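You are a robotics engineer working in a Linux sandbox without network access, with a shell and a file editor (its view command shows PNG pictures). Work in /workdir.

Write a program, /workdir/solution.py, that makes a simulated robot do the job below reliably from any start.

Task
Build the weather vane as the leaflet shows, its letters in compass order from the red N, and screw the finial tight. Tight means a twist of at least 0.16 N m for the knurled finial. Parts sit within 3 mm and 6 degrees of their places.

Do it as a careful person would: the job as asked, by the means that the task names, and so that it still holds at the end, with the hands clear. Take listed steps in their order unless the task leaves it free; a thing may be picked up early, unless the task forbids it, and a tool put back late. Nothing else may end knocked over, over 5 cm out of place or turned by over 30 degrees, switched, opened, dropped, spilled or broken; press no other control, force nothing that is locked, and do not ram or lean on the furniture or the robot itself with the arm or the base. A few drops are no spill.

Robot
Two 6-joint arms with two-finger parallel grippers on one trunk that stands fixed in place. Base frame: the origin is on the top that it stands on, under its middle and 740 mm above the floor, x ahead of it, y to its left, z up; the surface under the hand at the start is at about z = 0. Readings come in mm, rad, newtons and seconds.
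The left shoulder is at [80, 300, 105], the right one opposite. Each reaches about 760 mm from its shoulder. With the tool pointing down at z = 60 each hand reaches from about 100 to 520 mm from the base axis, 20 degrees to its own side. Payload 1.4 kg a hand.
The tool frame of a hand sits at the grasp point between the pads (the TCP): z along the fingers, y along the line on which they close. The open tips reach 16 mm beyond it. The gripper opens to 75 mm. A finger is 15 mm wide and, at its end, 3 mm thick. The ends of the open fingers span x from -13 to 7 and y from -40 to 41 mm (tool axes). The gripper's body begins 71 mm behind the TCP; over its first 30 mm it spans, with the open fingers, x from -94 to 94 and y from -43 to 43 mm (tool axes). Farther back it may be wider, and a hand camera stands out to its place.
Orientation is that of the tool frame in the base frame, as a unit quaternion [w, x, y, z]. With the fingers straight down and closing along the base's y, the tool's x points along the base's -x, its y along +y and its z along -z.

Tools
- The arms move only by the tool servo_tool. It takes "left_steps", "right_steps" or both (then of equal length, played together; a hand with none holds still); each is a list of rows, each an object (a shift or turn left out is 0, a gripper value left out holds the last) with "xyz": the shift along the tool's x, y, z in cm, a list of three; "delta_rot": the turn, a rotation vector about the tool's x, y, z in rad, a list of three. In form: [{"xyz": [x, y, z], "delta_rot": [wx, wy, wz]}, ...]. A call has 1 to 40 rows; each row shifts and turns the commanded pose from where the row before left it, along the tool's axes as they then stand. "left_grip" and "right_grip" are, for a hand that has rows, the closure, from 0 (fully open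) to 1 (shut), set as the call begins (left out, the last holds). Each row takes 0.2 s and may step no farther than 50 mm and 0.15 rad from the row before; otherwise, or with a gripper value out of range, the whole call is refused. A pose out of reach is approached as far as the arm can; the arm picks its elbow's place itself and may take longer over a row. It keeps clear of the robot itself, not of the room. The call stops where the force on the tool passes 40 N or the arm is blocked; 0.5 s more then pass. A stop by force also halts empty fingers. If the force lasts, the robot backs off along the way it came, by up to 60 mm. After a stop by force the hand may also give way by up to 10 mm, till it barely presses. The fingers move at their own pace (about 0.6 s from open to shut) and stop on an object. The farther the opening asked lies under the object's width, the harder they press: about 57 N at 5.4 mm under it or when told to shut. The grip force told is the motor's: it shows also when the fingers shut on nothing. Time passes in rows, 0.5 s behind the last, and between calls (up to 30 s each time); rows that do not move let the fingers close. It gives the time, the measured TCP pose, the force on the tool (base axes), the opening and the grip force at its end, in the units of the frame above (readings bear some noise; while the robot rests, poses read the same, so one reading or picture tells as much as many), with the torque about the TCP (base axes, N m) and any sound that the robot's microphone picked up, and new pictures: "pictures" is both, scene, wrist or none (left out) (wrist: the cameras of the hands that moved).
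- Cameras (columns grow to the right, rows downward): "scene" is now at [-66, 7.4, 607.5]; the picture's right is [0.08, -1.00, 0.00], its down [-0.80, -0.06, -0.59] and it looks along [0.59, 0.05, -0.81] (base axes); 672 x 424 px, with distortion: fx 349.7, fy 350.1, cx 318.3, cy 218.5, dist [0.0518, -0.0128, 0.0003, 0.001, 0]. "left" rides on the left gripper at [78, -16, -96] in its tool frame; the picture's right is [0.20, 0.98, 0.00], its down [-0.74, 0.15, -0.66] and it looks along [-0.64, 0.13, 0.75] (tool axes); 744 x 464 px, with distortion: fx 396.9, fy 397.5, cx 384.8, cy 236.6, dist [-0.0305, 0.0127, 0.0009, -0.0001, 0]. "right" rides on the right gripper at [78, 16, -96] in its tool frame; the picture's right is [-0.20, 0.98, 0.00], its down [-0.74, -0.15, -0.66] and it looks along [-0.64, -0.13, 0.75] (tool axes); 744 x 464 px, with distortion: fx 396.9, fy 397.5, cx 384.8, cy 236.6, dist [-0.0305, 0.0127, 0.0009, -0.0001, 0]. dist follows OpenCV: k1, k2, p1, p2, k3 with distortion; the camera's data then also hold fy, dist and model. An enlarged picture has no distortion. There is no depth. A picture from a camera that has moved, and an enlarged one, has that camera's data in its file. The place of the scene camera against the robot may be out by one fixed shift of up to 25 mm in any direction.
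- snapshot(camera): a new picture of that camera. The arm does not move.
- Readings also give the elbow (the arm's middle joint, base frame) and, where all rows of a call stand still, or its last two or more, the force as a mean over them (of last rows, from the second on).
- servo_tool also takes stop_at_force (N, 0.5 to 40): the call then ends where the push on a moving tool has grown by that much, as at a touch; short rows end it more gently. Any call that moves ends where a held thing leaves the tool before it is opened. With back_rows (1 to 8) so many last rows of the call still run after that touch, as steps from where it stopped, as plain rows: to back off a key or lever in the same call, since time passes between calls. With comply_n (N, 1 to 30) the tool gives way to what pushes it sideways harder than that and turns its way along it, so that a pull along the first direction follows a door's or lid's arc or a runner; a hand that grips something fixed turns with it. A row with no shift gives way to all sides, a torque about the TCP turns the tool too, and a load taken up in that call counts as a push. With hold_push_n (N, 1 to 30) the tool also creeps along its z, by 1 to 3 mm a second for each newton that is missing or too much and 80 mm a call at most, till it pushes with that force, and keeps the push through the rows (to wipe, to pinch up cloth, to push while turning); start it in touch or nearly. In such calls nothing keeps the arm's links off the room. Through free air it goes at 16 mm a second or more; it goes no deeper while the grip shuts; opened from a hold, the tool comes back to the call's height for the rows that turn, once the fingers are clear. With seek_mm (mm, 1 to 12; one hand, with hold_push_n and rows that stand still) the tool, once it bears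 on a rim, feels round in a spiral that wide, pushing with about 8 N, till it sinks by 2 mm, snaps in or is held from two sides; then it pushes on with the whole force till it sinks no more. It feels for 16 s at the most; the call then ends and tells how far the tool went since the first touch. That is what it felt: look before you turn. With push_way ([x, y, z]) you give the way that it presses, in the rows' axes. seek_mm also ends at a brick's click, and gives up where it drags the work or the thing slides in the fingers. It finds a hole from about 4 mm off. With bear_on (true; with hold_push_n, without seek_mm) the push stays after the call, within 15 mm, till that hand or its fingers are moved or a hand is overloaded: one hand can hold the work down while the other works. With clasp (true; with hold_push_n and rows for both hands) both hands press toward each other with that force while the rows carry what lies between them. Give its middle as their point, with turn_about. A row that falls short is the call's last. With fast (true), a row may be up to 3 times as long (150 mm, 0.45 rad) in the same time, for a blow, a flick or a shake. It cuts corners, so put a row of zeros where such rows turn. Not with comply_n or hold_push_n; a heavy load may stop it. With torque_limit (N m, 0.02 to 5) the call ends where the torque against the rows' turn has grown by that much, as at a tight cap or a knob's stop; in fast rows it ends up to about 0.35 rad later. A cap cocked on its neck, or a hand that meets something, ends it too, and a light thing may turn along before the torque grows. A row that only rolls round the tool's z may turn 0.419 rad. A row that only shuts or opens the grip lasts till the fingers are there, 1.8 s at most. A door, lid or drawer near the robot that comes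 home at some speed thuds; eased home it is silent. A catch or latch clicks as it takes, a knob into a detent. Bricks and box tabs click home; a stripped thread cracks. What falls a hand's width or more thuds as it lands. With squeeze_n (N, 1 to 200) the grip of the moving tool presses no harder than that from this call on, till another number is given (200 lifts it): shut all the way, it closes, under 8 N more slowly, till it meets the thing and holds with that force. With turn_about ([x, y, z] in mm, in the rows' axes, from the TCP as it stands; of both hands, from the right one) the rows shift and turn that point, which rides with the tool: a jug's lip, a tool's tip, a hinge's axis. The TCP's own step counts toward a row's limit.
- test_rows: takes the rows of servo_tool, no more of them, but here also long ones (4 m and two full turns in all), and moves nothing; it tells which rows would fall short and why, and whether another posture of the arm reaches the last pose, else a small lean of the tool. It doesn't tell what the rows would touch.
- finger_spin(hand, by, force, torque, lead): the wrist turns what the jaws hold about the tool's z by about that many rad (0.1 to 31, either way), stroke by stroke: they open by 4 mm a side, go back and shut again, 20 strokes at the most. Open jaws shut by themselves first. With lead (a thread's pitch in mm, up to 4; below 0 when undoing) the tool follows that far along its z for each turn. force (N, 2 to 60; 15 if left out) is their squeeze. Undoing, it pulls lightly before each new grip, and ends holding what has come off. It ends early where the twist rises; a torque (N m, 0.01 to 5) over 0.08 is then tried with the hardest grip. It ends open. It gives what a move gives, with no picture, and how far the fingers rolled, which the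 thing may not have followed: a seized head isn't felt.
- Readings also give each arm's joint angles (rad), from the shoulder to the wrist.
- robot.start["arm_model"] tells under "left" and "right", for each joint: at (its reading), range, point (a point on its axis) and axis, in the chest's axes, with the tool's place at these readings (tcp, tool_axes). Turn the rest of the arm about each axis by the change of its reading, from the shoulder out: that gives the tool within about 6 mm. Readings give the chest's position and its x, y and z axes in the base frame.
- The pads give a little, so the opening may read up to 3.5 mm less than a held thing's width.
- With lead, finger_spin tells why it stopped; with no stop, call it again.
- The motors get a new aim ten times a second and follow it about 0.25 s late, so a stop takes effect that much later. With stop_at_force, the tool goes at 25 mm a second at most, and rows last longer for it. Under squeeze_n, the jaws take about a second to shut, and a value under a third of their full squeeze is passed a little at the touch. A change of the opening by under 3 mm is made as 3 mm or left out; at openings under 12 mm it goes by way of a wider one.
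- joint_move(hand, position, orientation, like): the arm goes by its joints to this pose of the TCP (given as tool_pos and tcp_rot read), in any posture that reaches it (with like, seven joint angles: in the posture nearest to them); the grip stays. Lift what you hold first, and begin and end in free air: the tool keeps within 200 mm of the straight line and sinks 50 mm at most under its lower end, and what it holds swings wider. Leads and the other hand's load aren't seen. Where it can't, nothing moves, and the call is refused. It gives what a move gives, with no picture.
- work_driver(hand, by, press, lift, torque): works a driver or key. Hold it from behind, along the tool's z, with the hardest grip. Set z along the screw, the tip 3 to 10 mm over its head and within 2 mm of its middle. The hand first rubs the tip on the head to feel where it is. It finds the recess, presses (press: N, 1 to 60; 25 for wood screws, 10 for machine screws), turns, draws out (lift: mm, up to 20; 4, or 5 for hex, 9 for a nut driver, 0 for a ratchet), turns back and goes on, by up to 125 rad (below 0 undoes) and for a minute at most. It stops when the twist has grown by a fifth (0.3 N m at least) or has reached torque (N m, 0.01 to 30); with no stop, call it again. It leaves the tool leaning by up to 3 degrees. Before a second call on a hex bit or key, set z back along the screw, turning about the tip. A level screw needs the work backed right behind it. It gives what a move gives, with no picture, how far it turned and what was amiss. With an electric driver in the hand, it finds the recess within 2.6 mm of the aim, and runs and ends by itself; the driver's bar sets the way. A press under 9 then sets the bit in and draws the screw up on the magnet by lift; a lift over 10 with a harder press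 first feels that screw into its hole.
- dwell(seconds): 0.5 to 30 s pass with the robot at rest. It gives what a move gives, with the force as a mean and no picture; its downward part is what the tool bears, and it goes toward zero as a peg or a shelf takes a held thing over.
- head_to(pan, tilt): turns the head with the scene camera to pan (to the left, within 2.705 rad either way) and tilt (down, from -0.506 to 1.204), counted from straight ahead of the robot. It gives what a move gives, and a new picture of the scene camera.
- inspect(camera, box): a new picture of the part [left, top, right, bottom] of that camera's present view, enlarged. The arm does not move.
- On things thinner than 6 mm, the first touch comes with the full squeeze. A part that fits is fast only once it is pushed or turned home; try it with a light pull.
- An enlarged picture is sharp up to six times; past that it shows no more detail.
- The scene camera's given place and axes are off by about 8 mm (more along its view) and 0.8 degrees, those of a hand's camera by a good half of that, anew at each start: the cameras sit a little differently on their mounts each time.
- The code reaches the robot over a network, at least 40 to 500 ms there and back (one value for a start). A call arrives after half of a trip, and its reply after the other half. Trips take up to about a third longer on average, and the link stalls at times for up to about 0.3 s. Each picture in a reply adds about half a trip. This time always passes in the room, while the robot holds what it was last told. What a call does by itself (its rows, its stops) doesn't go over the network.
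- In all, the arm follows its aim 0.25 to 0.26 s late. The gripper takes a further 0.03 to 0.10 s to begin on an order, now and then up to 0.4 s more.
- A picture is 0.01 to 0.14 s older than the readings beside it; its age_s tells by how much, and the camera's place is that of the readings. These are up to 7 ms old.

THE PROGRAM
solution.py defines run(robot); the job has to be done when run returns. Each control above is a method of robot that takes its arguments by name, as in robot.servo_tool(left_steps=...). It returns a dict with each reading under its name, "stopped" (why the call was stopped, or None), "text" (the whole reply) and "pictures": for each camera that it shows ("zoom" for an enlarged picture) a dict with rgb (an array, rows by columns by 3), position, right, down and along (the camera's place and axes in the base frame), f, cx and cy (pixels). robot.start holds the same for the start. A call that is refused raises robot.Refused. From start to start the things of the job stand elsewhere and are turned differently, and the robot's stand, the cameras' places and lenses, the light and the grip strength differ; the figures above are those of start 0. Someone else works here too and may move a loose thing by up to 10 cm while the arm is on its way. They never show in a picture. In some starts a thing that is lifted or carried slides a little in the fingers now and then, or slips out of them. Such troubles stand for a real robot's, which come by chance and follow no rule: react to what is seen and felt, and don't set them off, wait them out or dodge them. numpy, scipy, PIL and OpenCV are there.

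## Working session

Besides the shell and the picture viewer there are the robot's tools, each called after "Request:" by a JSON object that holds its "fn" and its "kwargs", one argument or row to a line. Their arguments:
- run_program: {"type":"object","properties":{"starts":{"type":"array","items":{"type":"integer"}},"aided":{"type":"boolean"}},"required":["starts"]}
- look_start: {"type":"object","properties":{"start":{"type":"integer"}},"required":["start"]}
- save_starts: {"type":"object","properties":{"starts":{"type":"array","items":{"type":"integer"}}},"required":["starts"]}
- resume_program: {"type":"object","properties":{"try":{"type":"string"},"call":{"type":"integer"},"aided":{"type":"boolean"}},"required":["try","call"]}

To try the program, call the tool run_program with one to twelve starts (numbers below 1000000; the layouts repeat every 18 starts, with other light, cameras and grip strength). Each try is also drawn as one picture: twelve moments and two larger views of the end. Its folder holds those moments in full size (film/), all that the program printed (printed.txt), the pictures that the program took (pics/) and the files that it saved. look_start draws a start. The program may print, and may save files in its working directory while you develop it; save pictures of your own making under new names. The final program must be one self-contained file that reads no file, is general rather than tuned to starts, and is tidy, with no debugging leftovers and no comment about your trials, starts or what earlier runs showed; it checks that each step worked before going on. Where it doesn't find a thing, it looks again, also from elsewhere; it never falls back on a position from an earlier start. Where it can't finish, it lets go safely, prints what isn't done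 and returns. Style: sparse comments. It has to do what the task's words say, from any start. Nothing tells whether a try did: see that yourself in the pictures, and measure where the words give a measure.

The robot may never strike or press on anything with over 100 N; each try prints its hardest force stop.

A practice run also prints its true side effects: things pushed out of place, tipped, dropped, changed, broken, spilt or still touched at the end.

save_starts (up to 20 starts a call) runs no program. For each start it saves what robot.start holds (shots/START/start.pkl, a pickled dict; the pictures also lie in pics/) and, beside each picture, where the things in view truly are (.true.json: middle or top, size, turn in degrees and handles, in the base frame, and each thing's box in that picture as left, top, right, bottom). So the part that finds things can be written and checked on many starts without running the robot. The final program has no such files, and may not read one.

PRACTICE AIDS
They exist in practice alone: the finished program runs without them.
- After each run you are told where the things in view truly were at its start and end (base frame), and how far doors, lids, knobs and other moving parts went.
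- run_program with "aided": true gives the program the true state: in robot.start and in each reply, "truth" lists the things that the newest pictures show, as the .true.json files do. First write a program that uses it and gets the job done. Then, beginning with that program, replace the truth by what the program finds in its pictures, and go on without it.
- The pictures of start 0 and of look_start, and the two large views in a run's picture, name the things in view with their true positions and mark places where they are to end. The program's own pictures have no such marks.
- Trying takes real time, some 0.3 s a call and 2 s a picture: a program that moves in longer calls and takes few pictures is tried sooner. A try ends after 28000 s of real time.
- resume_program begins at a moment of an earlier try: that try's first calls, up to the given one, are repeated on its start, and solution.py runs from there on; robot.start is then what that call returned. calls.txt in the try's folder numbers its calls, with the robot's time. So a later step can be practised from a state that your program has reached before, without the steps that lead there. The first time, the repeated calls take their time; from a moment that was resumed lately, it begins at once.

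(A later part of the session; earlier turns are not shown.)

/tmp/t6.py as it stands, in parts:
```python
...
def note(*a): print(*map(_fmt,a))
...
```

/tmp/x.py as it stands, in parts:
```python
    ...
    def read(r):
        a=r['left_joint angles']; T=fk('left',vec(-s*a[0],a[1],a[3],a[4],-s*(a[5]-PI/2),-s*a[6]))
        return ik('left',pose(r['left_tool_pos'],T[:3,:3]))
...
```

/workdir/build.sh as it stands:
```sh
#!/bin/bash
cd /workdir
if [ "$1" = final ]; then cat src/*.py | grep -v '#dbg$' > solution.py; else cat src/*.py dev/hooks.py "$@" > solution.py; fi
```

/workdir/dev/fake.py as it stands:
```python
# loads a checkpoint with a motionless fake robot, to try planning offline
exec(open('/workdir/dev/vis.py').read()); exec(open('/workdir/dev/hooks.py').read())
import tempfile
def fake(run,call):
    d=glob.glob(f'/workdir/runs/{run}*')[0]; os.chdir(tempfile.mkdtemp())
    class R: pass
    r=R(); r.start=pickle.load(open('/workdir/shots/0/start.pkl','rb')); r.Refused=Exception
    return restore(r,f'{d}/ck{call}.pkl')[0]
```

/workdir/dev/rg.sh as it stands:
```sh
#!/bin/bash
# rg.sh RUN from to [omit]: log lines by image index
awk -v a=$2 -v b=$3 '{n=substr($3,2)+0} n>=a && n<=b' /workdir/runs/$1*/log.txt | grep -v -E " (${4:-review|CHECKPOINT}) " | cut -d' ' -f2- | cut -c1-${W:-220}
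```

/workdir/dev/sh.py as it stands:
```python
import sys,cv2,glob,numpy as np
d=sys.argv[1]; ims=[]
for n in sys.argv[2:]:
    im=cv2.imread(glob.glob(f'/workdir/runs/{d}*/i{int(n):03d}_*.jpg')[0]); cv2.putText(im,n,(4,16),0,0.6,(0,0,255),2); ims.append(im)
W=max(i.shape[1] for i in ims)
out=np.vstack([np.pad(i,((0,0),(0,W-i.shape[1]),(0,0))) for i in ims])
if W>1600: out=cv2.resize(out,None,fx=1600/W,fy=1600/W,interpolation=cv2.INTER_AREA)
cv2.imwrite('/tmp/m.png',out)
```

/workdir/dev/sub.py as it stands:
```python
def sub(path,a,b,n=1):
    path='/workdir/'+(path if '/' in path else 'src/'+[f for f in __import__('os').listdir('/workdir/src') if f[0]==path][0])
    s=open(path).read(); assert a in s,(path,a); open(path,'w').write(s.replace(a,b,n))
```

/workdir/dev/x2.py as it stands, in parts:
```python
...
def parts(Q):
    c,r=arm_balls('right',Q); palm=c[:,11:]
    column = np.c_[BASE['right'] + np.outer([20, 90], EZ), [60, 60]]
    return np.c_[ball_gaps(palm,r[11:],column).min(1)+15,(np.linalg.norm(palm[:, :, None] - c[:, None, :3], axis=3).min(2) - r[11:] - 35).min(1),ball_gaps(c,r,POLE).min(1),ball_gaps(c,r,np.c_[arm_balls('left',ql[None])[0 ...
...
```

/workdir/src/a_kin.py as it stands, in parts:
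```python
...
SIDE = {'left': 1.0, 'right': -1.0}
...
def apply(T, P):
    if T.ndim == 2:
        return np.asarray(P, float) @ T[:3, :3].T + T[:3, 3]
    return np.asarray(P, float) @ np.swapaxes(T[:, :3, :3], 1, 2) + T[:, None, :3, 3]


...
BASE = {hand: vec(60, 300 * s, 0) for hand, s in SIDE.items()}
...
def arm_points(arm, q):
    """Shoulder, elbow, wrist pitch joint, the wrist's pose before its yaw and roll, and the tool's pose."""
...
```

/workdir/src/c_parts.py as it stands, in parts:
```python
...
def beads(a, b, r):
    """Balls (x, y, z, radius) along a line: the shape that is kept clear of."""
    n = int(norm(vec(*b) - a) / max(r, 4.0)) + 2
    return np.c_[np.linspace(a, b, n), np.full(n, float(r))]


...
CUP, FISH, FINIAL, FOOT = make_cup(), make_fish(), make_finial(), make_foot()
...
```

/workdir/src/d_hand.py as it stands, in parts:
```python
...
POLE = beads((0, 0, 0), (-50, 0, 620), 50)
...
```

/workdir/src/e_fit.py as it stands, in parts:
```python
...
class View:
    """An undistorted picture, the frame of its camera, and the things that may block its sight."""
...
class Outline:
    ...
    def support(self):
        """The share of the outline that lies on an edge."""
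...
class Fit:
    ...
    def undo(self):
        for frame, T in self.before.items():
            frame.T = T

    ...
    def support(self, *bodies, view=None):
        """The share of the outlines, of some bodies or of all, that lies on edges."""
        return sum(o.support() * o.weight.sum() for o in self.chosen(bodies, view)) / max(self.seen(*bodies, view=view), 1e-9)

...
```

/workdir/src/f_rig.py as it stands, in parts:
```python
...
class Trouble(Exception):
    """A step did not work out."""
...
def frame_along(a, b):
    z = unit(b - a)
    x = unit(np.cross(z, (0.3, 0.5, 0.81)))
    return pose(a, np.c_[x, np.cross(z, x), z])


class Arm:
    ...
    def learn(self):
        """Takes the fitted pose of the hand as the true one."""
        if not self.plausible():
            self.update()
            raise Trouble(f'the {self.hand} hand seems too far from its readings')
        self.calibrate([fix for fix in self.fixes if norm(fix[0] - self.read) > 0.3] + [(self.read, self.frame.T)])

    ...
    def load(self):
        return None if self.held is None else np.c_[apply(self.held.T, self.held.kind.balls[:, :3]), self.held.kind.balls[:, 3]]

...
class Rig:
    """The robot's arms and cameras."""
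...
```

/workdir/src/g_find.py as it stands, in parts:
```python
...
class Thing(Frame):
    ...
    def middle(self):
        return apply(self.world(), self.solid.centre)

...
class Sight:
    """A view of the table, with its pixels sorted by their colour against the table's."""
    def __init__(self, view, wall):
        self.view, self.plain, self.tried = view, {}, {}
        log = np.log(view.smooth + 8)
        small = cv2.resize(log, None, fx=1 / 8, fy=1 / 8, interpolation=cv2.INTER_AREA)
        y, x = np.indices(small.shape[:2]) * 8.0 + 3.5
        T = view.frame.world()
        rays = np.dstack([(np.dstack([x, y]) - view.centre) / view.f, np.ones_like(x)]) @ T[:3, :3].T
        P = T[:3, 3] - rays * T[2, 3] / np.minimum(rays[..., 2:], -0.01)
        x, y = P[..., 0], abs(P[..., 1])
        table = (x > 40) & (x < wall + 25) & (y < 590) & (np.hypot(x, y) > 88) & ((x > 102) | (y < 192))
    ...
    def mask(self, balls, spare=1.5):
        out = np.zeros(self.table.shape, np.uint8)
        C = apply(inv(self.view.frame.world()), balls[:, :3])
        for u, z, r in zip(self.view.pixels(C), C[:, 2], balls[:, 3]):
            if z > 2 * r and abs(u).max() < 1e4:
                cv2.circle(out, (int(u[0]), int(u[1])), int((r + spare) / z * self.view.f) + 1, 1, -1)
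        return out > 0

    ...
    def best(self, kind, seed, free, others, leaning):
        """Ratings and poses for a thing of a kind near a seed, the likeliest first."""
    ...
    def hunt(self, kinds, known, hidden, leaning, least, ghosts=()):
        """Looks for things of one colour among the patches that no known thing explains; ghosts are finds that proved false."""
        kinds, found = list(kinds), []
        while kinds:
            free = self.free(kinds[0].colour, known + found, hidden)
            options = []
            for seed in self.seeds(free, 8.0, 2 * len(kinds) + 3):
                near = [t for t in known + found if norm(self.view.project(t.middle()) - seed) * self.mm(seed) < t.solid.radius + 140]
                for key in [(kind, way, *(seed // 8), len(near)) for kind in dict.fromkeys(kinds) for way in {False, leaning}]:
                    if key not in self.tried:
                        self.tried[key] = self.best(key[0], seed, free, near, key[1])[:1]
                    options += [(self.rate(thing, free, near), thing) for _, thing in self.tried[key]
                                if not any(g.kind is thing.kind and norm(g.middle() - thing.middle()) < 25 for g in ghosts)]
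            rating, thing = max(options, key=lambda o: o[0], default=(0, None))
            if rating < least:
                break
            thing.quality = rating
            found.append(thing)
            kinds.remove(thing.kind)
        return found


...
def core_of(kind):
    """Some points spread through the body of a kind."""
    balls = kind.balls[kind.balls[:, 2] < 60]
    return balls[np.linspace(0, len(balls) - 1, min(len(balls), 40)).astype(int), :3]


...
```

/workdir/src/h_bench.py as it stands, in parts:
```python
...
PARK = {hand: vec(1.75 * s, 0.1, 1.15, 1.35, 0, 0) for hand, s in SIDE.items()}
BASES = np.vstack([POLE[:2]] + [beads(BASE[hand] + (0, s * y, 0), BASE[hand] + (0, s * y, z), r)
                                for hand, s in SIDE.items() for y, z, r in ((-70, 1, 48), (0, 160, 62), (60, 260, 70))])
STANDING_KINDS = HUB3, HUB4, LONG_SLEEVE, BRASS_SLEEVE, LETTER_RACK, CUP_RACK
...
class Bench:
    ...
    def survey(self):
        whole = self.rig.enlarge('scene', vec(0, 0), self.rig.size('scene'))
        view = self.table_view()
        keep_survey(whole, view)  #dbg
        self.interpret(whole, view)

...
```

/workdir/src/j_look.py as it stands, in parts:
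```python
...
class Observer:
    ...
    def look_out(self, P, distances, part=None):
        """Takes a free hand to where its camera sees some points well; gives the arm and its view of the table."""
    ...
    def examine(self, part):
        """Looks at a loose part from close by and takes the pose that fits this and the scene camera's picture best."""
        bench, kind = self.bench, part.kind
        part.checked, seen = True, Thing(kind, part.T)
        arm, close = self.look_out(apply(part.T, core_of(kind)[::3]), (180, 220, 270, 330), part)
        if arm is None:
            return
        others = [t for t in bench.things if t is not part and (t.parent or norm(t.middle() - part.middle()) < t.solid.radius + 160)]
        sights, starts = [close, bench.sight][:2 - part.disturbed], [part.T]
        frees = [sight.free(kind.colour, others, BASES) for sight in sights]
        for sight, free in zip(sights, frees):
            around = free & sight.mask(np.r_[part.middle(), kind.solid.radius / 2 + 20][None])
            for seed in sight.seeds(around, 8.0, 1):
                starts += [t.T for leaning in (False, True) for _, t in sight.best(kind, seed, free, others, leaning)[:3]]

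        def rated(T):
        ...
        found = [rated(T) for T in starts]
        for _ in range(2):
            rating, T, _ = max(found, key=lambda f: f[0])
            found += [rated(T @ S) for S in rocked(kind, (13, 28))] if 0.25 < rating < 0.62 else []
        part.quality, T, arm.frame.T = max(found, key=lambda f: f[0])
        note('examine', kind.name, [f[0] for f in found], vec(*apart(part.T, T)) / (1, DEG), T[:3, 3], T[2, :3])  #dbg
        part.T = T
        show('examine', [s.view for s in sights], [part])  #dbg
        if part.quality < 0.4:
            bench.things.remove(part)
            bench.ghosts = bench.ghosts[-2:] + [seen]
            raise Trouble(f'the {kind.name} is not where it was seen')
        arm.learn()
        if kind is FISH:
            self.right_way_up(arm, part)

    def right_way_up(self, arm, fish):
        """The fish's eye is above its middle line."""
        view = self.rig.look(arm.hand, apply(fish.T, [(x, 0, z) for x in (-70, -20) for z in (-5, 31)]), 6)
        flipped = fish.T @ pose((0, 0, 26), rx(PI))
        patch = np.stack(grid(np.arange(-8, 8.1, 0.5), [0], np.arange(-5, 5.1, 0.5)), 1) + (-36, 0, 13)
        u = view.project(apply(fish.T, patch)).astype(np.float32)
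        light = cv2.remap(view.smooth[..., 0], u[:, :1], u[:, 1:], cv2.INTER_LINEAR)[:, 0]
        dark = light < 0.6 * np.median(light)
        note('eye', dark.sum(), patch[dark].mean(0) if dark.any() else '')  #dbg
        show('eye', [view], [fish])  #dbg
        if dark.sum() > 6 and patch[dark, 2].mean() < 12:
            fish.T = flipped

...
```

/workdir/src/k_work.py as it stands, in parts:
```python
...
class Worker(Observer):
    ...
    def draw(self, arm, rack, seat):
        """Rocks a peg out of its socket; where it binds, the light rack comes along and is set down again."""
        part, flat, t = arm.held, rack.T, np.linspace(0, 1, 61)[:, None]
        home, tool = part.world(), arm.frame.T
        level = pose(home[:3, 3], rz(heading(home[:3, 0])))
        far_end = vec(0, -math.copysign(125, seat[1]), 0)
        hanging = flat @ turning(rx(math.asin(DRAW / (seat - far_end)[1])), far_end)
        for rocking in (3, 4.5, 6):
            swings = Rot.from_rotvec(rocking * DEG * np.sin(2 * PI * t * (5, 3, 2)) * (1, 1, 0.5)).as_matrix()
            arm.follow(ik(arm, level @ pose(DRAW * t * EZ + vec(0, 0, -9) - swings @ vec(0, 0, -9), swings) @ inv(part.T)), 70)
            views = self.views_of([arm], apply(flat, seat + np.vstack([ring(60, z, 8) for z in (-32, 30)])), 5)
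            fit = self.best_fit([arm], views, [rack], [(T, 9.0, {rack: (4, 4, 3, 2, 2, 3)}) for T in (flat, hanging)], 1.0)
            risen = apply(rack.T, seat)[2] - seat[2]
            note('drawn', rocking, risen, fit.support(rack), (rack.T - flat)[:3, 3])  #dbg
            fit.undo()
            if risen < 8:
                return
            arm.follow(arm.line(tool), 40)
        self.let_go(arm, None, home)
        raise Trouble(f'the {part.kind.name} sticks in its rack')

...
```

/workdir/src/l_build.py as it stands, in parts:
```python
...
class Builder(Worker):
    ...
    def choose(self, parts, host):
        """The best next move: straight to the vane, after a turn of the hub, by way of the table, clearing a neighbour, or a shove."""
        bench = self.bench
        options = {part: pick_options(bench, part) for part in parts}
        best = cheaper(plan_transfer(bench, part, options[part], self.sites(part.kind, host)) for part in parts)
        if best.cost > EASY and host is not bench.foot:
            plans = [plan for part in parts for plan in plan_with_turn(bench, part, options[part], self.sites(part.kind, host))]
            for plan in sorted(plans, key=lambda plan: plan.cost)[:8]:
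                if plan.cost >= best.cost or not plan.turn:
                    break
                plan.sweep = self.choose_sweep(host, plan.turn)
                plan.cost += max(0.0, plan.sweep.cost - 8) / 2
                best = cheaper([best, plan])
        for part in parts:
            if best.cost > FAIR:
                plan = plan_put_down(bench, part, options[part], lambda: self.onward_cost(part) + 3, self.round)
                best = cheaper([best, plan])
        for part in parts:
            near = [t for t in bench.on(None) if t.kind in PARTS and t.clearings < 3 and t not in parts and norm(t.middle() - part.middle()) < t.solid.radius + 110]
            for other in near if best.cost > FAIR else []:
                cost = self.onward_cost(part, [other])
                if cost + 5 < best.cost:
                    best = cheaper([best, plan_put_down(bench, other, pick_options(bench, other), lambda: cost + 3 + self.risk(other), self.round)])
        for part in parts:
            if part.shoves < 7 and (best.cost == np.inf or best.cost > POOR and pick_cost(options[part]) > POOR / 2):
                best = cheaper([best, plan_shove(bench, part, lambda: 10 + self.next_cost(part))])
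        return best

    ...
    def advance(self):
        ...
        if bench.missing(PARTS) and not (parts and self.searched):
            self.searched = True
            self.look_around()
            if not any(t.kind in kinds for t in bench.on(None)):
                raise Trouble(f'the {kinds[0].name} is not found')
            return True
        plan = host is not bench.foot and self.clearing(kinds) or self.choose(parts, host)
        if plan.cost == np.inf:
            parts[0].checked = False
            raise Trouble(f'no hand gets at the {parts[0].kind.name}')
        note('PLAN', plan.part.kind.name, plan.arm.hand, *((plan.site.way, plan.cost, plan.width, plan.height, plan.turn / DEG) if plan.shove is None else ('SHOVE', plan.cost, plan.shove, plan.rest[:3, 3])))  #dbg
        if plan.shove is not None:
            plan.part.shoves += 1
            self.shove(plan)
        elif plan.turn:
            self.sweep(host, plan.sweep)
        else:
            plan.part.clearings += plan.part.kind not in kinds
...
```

```bash
cd /workdir && cat > dev/sv.py <<'EOF'
exec(open('/workdir/dev/fake.py').read())
def survey_of(run):
    d=glob.glob(f'/workdir/runs/{run}*')[0]; os.chdir(tempfile.mkdtemp())
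    class R: pass
    r=R(); r.start=pickle.load(open('/workdir/shots/0/start.pkl','rb')); r.Refused=Exception
    rig=Rig(r); b=Bench(rig); L=pickle.load(open(d+'/survey.pkl','rb')); rig.head.T=L[1][3]
    blockers=[]
    for h,arm in rig.arms.items():
        arm.q=PARK[h]; shoulder,elbow,wrist,H,arm.frame.T=arm_points(arm,arm.q)
        joints=[shoulder,elbow,wrist,H[:3,3],apply(H,(-55,0,0))]
        for link,a,c in zip(arm.links,joints,joints[1:]): link.T=frame_along(a,c)
        blockers+=[(f,2.0) for f in arm.fingers+[arm.body]+arm.links]
    whole,view=[View(cv2.imdecode(q[0],1),q[1],q[2],rig.scene,blockers) for q in L]
    return b,whole,view
EOF
cat > /tmp/t.py <<'EOF'
exec(open('/workdir/dev/sv.py').read())
b,whole,view=survey_of('038_start67')
s=Sight(view,732)
NEW = np.vstack([POLE[:2]] + [beads(BASE[hand] + (0, s_ * y, 0), BASE[hand] + (0, s_ * y, z), r) for hand, s_ in SIDE.items() for y, z, r in ((-70, 1, 48), (0, 90, 55))])
im=view.rgb[:,:,::-1].copy()
for M,c in ((s.mask(BASES),(0,0,255)),(s.mask(NEW),(0,255,0)),(s.table>0,(255,0,0))):
    cs,_=cv2.findContours(M.astype(np.uint8),cv2.RETR_LIST,cv2.CHAIN_APPROX_NONE); cv2.drawContours(im,cs,-1,c,2)
print(im.shape); cv2.imwrite('/tmp/m.png',cv2.resize(im,None,fx=0.7,fy=0.7,interpolation=cv2.INTER_AREA))
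EOF
python3 /tmp/t.py
```

```text
(801, 2080, 3)
```

View /tmp/m.png

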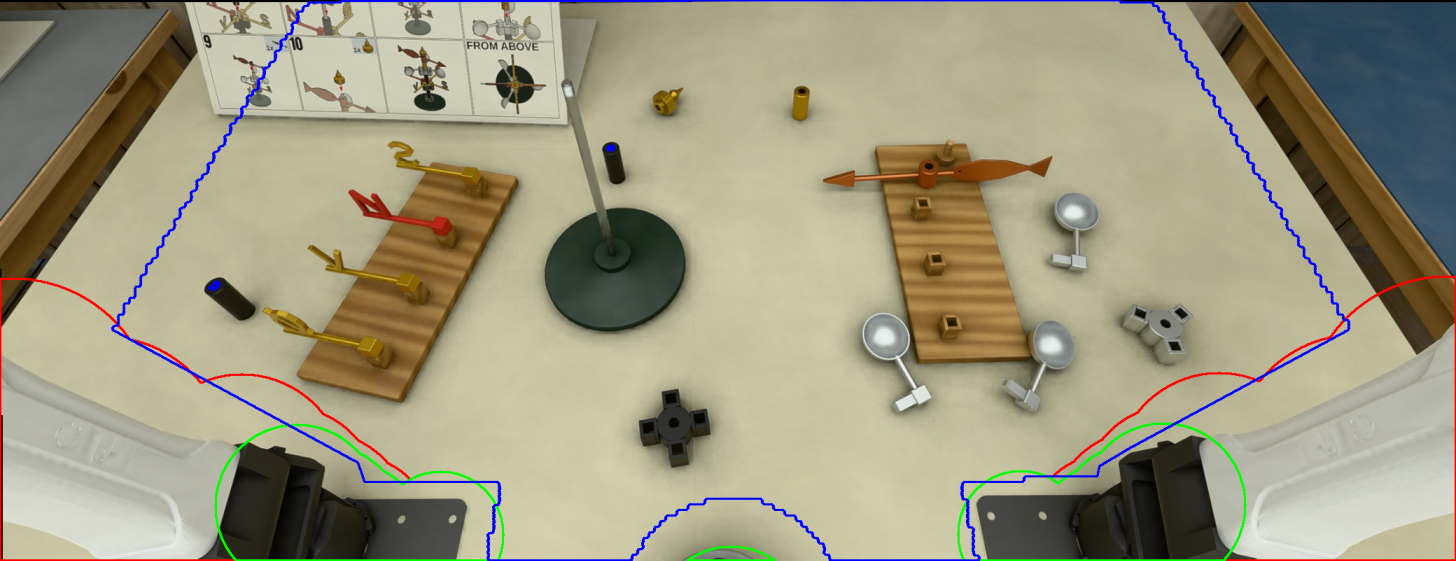

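```bash
cd /workdir && cat > /tmp/e.py <<'EOF'
exec(open('/workdir/dev/sub.py').read())
sub('k', """            risen = apply(rack.T, seat)[2] - seat[2]
            note('drawn', rocking, risen, fit.support(rack), (rack.T - flat)[:3, 3])  #dbg
            fit.undo()
            if risen < 8:
""", """            stayed = apply(rack.T, seat)[2] < seat[2] + 8 and fit.support(rack) > 0.52
            note('drawn', rocking, apply(rack.T, seat)[2] - seat[2], fit.support(rack), (rack.T - flat)[:3, 3])  #dbg
            fit.undo()
            if stayed:
""")
sub('h', "((-70, 1, 48), (0, 160, 62), (60, 260, 70))", "((-70, 1, 48), (0, 110, 56))")
sub('h', """BASES = np.vstack([POLE[:2]] + [beads(BASE[hand] + (0, s * y, 0), BASE[hand] + (0, s * y, z), r)
""", """BASES = np.vstack([POLE[:2]] + [beads(BASE[hand] + (0, s * y, 0), BASE[hand] + (0, s * y, z), r)
""")
sub('g', "self.view, self.plain, self.tried = view, {}, {}", "self.view, self.wall, self.plain, self.tried = view, wall, {}, {}")
sub('g', """for _, thing in self.tried[key]
                                if not any(""", """for _, thing in self.tried[key] if thing.middle()[0] < self.wall - 25
                                and not any(""")
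sub('j', '''        """Looks at a loose part from close by and takes the pose that fits this and the scene camera's picture best."""
        bench, kind = self.bench, part.kind
        part.checked, seen = True, Thing(kind, part.T)
        arm, close = self.look_out(apply(part.T, core_of(kind)[::3]), (180, 220, 270, 330), part)
        if arm is None:
            return
        others''', '''        """Looks at a loose part from close by; one that isn't there is forgotten."""
        bench, kind = self.bench, part.kind
        part.checked, seen = True, Thing(kind, part.T)
        arm, close = self.look_out(apply(part.T, core_of(kind)[::3]), (180, 220, 270, 330), part)
        if arm:
            self.best_pose(arm, part, close)
        if part.quality < 0.4:
            bench.things.remove(part)
            bench.ghosts = bench.ghosts[-2:] + [seen]
            raise Trouble(f'the {kind.name} is not where it was seen')
        if arm:
            arm.learn()
        if arm and kind is FISH:
            self.right_way_up(arm, part)

    def best_pose(self, arm, part, close):
        """Gives a loose part the pose that fits a close view and the scene camera's picture best."""
        bench, kind = self.bench, part.kind
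        others''')
sub('j', """        if part.quality < 0.4:
            bench.things.remove(part)
            bench.ghosts = bench.ghosts[-2:] + [seen]
            raise Trouble(f'the {kind.name} is not where it was seen')
        arm.learn()
        if kind is FISH:
            self.right_way_up(arm, part)

    def right_way_up""", """
    def right_way_up""")
sub('l', """            parts[0].checked = False
            raise""", """            for part in parts:
                part.checked, part.quality = False, part.quality - 0.2
            raise""")
EOF
python3 /tmp/e.py && ./build.sh && python3 -c "import solution" && sed -n '/def examine/,/def right_way_up/p' src/j_look.py && grep -h " drawn " runs/03[3-8]*/log.txt | awk '{print $6,$7}' | sort -k2 -n | head -8; W=220 dev/rg.sh 038_start56 500 530
```

```text
    def examine(self, part):
        """Looks at a loose part from close by; one that isn't there is forgotten."""
        bench, kind = self.bench, part.kind
        part.checked, seen = True, Thing(kind, part.T)
        arm, close = self.look_out(apply(part.T, core_of(kind)[::3]), (180, 220, 270, 330), part)
        if arm:
            self.best_pose(arm, part, close)
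        if part.quality < 0.4:
            bench.things.remove(part)
            bench.ghosts = bench.ghosts[-2:] + [seen]
            raise Trouble(f'the {kind.name} is not where it was seen')
        if arm:
            arm.learn()
        if arm and kind is FISH:
            self.right_way_up(arm, part)

    def best_pose(self, arm, part, close):
        """Gives a loose part the pose that fits a close view and the scene camera's picture best."""
        bench, kind = self.bench, part.kind
        others = [t for t in bench.things if t is not part and (t.parent or norm(t.middle() - part.middle()) < t.solid.radius + 160)]
        sights, starts = [close, bench.sight][:2 - part.disturbed], [part.T]
        frees = [sight.free(kind.colour, others, BASES) for sight in sights]
        for sight, free in zip(sights, frees):
            around = free & sight.mask(np.r_[part.middle(), kind.solid.radius / 2 + 20][None])
            for seed in sight.seeds(around, 8.0, 1):
                starts += [t.T for leaning in (False, True) for _, t in sight.best(kind, seed, free, others, leaning)[:3]]

        def rated(T):
            thing = Thing(kind, T)
            fit = Fit([s.view for s in sights], [thing], 14, WIDE_REACHES[1:], 200, others=others, loose={thing: (10, 10, 8, 10, 10, 10), arm.frame: AT_REST})
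            ratings = []
            for sight, free, outline in zip(sights, frees, fit.outlines):
                thing.quality = sight.quality(outline, others)
                ratings.append(sight.rate(thing, free, others))
            result = np.average(ratings, weights=(2, 1)[:len(sights)]), thing.T, arm.frame.T
            fit.undo()
            return result

        found = [rated(T) for T in starts]
        for _ in range(2):
            rating, T, _ = max(found, key=lambda f: f[0])
            found += [rated(T @ S) for S in rocked(kind, (13, 28))] if 0.25 < rating < 0.62 else []
        part.quality, T, arm.frame.T = max(found, key=lambda f: f[0])
        note('examine', kind.name, [f[0] for f in found], vec(*apart(part.T, T)) / (1, DEG), T[:3, 3], T[2, :3])  #dbg
        part.T = T
        show('examine', [s.view for s in sights], [part])  #dbg

    def right_way_up(self, arm, fish):
4.16 0.37
20.7 0.54
19.8 0.61
3.43 0.61
-2.68 0.69
2.69 0.69
-1.02 0.71
0.88 0.72
c1243 i500 measure ((finial (0.79/73 0.37/184)) (foot (0.97/6 0.21/34)) (brass  (0.94/44 0.00/0))) ([-7.84 -0.78 8.04 2.52] [0.03 0.12 0 0] [0.46 0.02 -0.72 3.25])
c1243 i501 measure ((finial (0.74/73 0.37/187)) (foot (0.97/6 0.22/34)) (brass  (0.94/44 0.00/0))) ([-8.08 -0.66 8.04 1.65] [0.03 0.12 -0 0] [0.02 0.17 -0.53 1.2])
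c1243 i502 measure ((finial (0.83/73 0.37/191)) (foot (0.97/6 0.19/37)) (brass  (0.94/44 0.00/0))) ([-8.31 -0.6 8.06 0.98] [0.03 0.12 -0 0] [0.24 0.11 -0.77 1.28])
c1243 i503 measure ((finial (0.84/73 0.38/184)) (foot (0.97/6 0.22/34)) (brass  (0.95/44 0.00/0))) ([-8.17 -0.64 8.05 1.35] [0.03 0.12 -0 0] [0.21 0 -0.79 3.61])
c1243 i504 measure ((finial (0.78/71 0.35/189)) (foot (0.97/6 0.22/34)) (brass  (0.94/44 0.00/0))) ([-8.01 -0.69 8.05 1.85] [0.03 0.12 -0 0] [0.33 -0.05 -0.15 3.21])
c1244 i505 plant (0.82) 399.7 [0.01 -0.06]
c1246 i505 measure ((finial (0.71/70 0.71/104))) ([-1.98 1.82 -0.09 0.85] [0.43 0.09 -0.62 1.44])
c1246 i506 measure ((finial (0.62/71 0.37/174)) (foot (0.89/8 0.12/26)) (brass  (0.93/44 0.30/41))) ([10 3.19 -11.9 1.25] [-0.08 0.14 0 0] [-0.15 -0.09 -0.33 0.79])
c1246 i507 off [-1.67 11.5 -2.88] [1.5 -0.6 -0.79]
c1249 i507 measure ((finial (0.65/71 0.75/21)) (foot (0.00/0 0.00/0)) (brass  (0.94/56 0.00/7))) ([-0.93 -0.28 0.58 0.37] [-0.21 -0.09 -0 0] [-0.15 -0.14 -0.17 0.56])
c1249 i508 measure ((finial (0.65/74 0.56/160)) (foot (0.00/0 0.37/15)) (brass  (0.95/56 0.00/0))) ([-3.45 -1.03 3.57 1.06] [-0.22 -0.09 -0 0] [-0.25 -0.01 -0.3 0.81])
c1249 i509 measure ((finial (0.61/73 0.82/185)) (foot (0.00/0 0.45/44)) (brass  (0.95/56 0.00/0))) ([-9.3 -3.07 11 1.17] [-0.18 -0.08 -0 0] [0.4 0.1 -0.11 1.54])
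c1250 i510 plant (0.82) 399.7 [0.08 -0.14]
c1252 i510 measure ((finial (0.63/80 0.53/23))) ([-0.77 0.15 0.97 0.61] [-1.83 0.04 -0.54 0.9])
c1252 i511 measure ((finial (0.38/78 0.33/5))) ([-0.25 0.23 0.3 0.42] [-0.76 0.03 0.2 4.64])
c1252 i512 measure ((finial (0.71/72 0.30/10))) ([-0.41 0.26 0.52 0.46] [-0.26 0.06 -1.9 10.1])
c1252 i513 measure ((finial (0.70/73 0.62/187)) (foot (0.00/0 0.00/43)) (brass  (0.95/56 0.00/0))) ([-6.56 -2.62 7.69 0.5] [-0.28 0.04 -0 0] [0.12 0.16 0.09 1.73])
c1252 i514 TROUBLE the foot is not where it was
c1267 i514 turn four-way hub 1.05 493.5 -180.1
c1267 i514 turn three-way hub -120.4 381.8 -52.6
c1267 i514 turn fish pointer 1.05 244.2 -1.64
c1267 i515 DELIVER screw 7.95 0
c1267 i515 post left 0 
c1270 i515 locate right 0 1 0 [0 0]
c1272 i516 locate right 0 2 0 [0 0]
c1274 i517 plant (0.83) 411 [-0.04 -0.03]
c1276 i517 measure ((finial (0.79/74 0.79/183)) (foot (1.00/5 0.00/33)) (brass  (0.96/44 0.00/0))) ([-4.92 1.22 3.71 0.68] [0.02 0.15 0 0] [0.74 0.12 -0.12 3.47])
c1276 i518 measure ((finial (0.79/74 0.79/183)) (foot (1.00/5 0.00/33)) (brass  (0.96/44 0.00/0))) ([-4.92 1.22 3.71 0.68] [0.02 0.15 0 0] [0.74 0.12 -0.12 3.47])
c1276 i519 measure ((finial (0.79/74 0.79/183)) (foot (1.00/5 0.00/33)) (brass  (0.96/44 0.00/0))) ([-4.92 1.22 3.71 0.68] [0.02 0.15 0 0] [0.74 0.12 -0.12 3.47])
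c1276 i520 measure ((finial (0.79/74 0.79/183)) (foot (1.00/5 0.00/34)) (brass  (0.96/44 0.00/0))) ([-5.32 1.12 4.16 0.51] [0.02 0.15 0 0] [0.83 0.12 0.62 2.54])
c1276 i521 measure ((finial (0.78/74 0.78/184)) (foot (1.00/5 0.00/34)) (brass  (0.96/44 0.00/0))) ([-4.51 1.32 3.27 0.9] [0.02 0.15 0 0] [0.7 0.11 -0.85 7.72])
c1276 i522 measure ((finial (0.78/70 0.78/187)) (foot (1.00/5 0.00/33)) (brass  (0.96/44 0.00/0))) ([-4.71 1.27 3.49 0.77] [0.02 0.15 0 0] [0.68 0.13 -0.05 2.9])
c1276 i523 measure ((finial (0.81/70 0.77/192)) (foot (1.00/5 0.00/34)) (brass  (0.96/44 0.00/0))) ([-5.07 1.15 3.92 0.71] [0.02 0.15 0 0] [0.74 0.08 -0.13 4.42])
c1276 i524 measure ((finial (0.77/73 0.71/185)) (foot (1.00/5 0.00/34)) (brass  (0.96/44 0.00/0))) ([-4.61 1.32 3.36 0.76] [0.02 0.15 0 0] [0.78 -0.56 -0.12 6.81])
c1276 i525 measure ((finial (0.82/73 0.77/187)) (foot (1.00/5 0.00/34)) (brass  (0.96/44 0.00/0))) ([-5.14 1.15 3.96 0.62] [0.02 0.15 0 0] [0.77 0.8 -0.13 3.63])
c1277 i526 plant (0.83) 411 [-0 0]
c1279 i526 measure ((finial (0.62/76 0.88/186))) ([-1.74 2.42 -0.07 0.81] [0.89 0.08 -0.17 3.84])
c1279 i527 measure ((finial (0.78/74 0.79/184)) (foot (1.00/5 0.00/34)) (brass  (0.96/44 0.00/0))) ([-3.45 -1.27 4.09 0.3] [0.02 0.15 0 0] [-0.12 0.02 0.01 0.18])
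c1279 i528 TROUBLE the foot is not where it was
c1295 i528 turn four-way hub 1.05 366.7 -179.3
c1295 i528 turn three-way hub 120.2 371.6 -54.2
c1295 i528 turn fish pointer -1.24 267.6 0.54
c1295 i529 DELIVER lay 23.1 0
c1297 i529 locate right 0.94 1 1 [3.36 1.11]
c1299 i530 measure ((finial (0.78/149 0.86/186))) ([-2.43 0.54 0.41 0.74] [-0.21 -0.01 0.35 1.26])
```

```bash
cd /workdir && W=200 dev/rg.sh 038_start56 478 500 | cut -c1-200; python3 dev/sh.py 038_start56 500 506 509 517
```

```text
c1191 i478 off [0.72 -0.9 0.67] [-0.54 -0.65 0.06]
c1194 i478 measure ((fish p (0.88/498 0.89/205)) (foot (0.85/50 0.91/88)) (long s (0.00/0 0.00/0)) (brass  (0.91/113 0.90/109))) ([1.62 -0.18 -1.12 0.33] [0.16 0.04 0 0] [0.01 -0 0.11 0.11])
c1194 i479 off [1.29 0.58 3.32] [-0.69 -0.11 -0.04]
c1197 i479 measure ((fish p (0.88/502 0.84/205)) (foot (0.87/43 0.92/69)) (long s (0.00/0 0.00/0)) (brass  (0.91/121 0.91/112))) ([0.2 -0.26 0.65 0.37] [-0.13 0 -0 0] [-0.02 0.02 -0.12 0.19])
c1197 i480 off [0.92 -0.43 -0.26] [-0.51 -0.2 -0.53]
c1200 i480 measure ((fish p (0.89/501 0.85/210)) (foot (0.84/43 0.92/69)) (long s (0.00/0 0.00/0)) (brass  (0.92/121 0.92/126))) ([-0.14 -0.16 0.4 0.17] [-0.02 0 -0 0] [-0.02 -0.01 0.05 0.14])
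c1200 i481 off [0.57 -0.32 -0.41] [0.35 0.38 -0.5]
c1203 i481 measure ((fish p (0.91/496 0.83/218)) (foot (0.81/20 0.89/42)) (long s (0.00/0 0.00/0)) (brass  (0.91/121 0.93/124))) ([-1.34 0.53 -0.23 0.25] [-0.07 -0.05 -0 0] [-0.01 0.03 0.62 1.57])
c1203 i482 off [-0.07 1 -10.3] [1.09 -0.93 -0.78]
c1206 i482 measure ((fish p (0.88/513 0.84/213)) (foot (0.83/5 0.80/22)) (long s (1.00/2 0.00/0)) (brass  (0.90/113 0.95/118))) ([0.1 -0.18 0.31 0.12] [0.03 -0 -0 0] [0.04 -0 -0.03 0.3])
c1206 i483 off [0.34 0.17 -20.9] [0.03 -0.45 -0.12]
c1209 i483 measure ((fish p (0.90/490 0.84/178)) (foot (0.69/56 0.65/50)) (long s (0.92/18 0.50/7)) (brass  (0.97/57 0.94/70))) ([0.62 -0.27 -0.36 0.07] [0.11 0.11 -0 0] [0.08 -0 0.02 0.27])
c1209 i484 measure ((fish p (0.91/490 0.84/179)) (foot (0.69/56 0.65/50)) (long s (0.93/19 0.54/7)) (brass  (0.97/57 0.94/70))) ([0.62 -0.28 -0.37 0.1] [0.11 0.11 -0 0] [0.07 -0 0.03 0.25])
c1209 i485 measure ((fish p (0.91/490 0.86/179)) (foot (0.68/56 0.70/50)) (long s (0.92/19 0.66/7)) (brass  (0.97/57 0.94/71))) ([0.63 -0.31 -0.39 0.22] [0.11 0.12 -0 0] [0.06 -0.01 0.06 0.24])
c1209 i486 off [0.57 0.3 -38.5] [0.56 0.16 -0.18]
c1210 i486 back (4.92 1.2 2.44 1.56 2.33 -14 -3.24)
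c1213 i486 turn fish pointer -35.6 275 52.2
c1213 i486 measure ((fish p (0.84/477 0.72/252)) (foot (0.83/171 0.76/74))) ([2.17 -0.13 -0.67 0.61] [0.46 -0.6 -0.54 1.23] [0.5 -0.06 0 0])
c1213 i487 seated fish pointer 0.8 [0.75 -0.09 -0.54] [-0.04 -0.64 -36.7]
c1213 i487 PLAN finial right screw 10.4 28 0 0
c1213 i487 post left 0 
c1216 i487 locate right 0.73 2 2 [3.51 3.75]
c1218 i488 measure ((finial (0.00/0 0.89/212))) ([1.4 -0.18 -1.22 3.53] [-0.21 -1.44 -0.16 2.25])
c1221 i489 measure ((finial (0.00/0 0.88/205))) ([0.26 -0.66 0.65 0.08] [-0.4 1.04 -0.37 0.1])
c1224 i490 measure ((finial (0.00/0 0.87/210))) ([-0.08 0.4 0.16 0.04] [0.13 -0.62 -0.09 0.37])
c1227 i491 measure ((finial (0.00/0 0.88/218))) ([-0.14 0.19 -0.27 0.03] [0.22 -0.3 0.15 0.43])
c1230 i492 measure ((finial (0.00/0 0.88/226))) ([0.06 0.26 0.37 0.03] [-0.1 -0.41 -0.21 0.51])
c1230 i493 pick miss [0.39 -0.36 -0.57]
c1232 i493 width 26.6 [0.48 0.14 0.49]
c1235 i493 measure ((finial (0.00/0 0.90/186))) ([0 0 0 0] [-0.83 -0.16 -0.37 0.3])
c1235 i494 DELIVER screw 4.66 0
c1235 i494 post left 0 
c1237 i494 locate right 0 1 0 [0 0]
c1239 i495 locate right 0 2 0 [0 0]
c1241 i496 plant (0.83) 415.3 [-0.36 -0.03]
c1243 i496 measure ((finial (0.78/72 0.36/186)) (foot (0.97/6 0.22/34)) (brass  (0.95/44 0.00/0))) ([-8.18 -0.63 8.05 1.31] [0.03 0.12 -0 0] [0.11 0.14 -0.62 0.24])
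c1243 i497 measure ((finial (0.78/72 0.36/186)) (foot (0.97/6 0.22/34)) (brass  (0.95/44 0.00/0))) ([-8.18 -0.63 8.05 1.31] [0.03 0.12 -0 0] [0.11 0.14 -0.62 0.24])
c1243 i498 measure ((finial (0.66/73 0.37/183)) (foot (0.88/8 0.10/30)) (brass  (0.93/44 0.34/37))) ([6.66 4.44 -10.1 2.28] [-0.09 0.08 0 0] [0.21 0.06 -0.83 0.73])
c1243 i499 measure ((finial (0.87/73 0.37/186)) (foot (0.96/6 0.00/15)) (brass  (0.94/44 0.00/0))) ([-5.17 0.56 4.11 0.66] [0.02 0.11 0 0] [0.18 0.14 -0.01 5.08])
c1243 i500 measure ((finial (0.79/73 0.37/184)) (foot (0.97/6 0.21/34)) (brass  (0.94/44 0.00/0))) ([-7.84 -0.78 8.04 2.52] [0.03 0.12 0 0] [0.46 0.02 -0.72 3.25])
```

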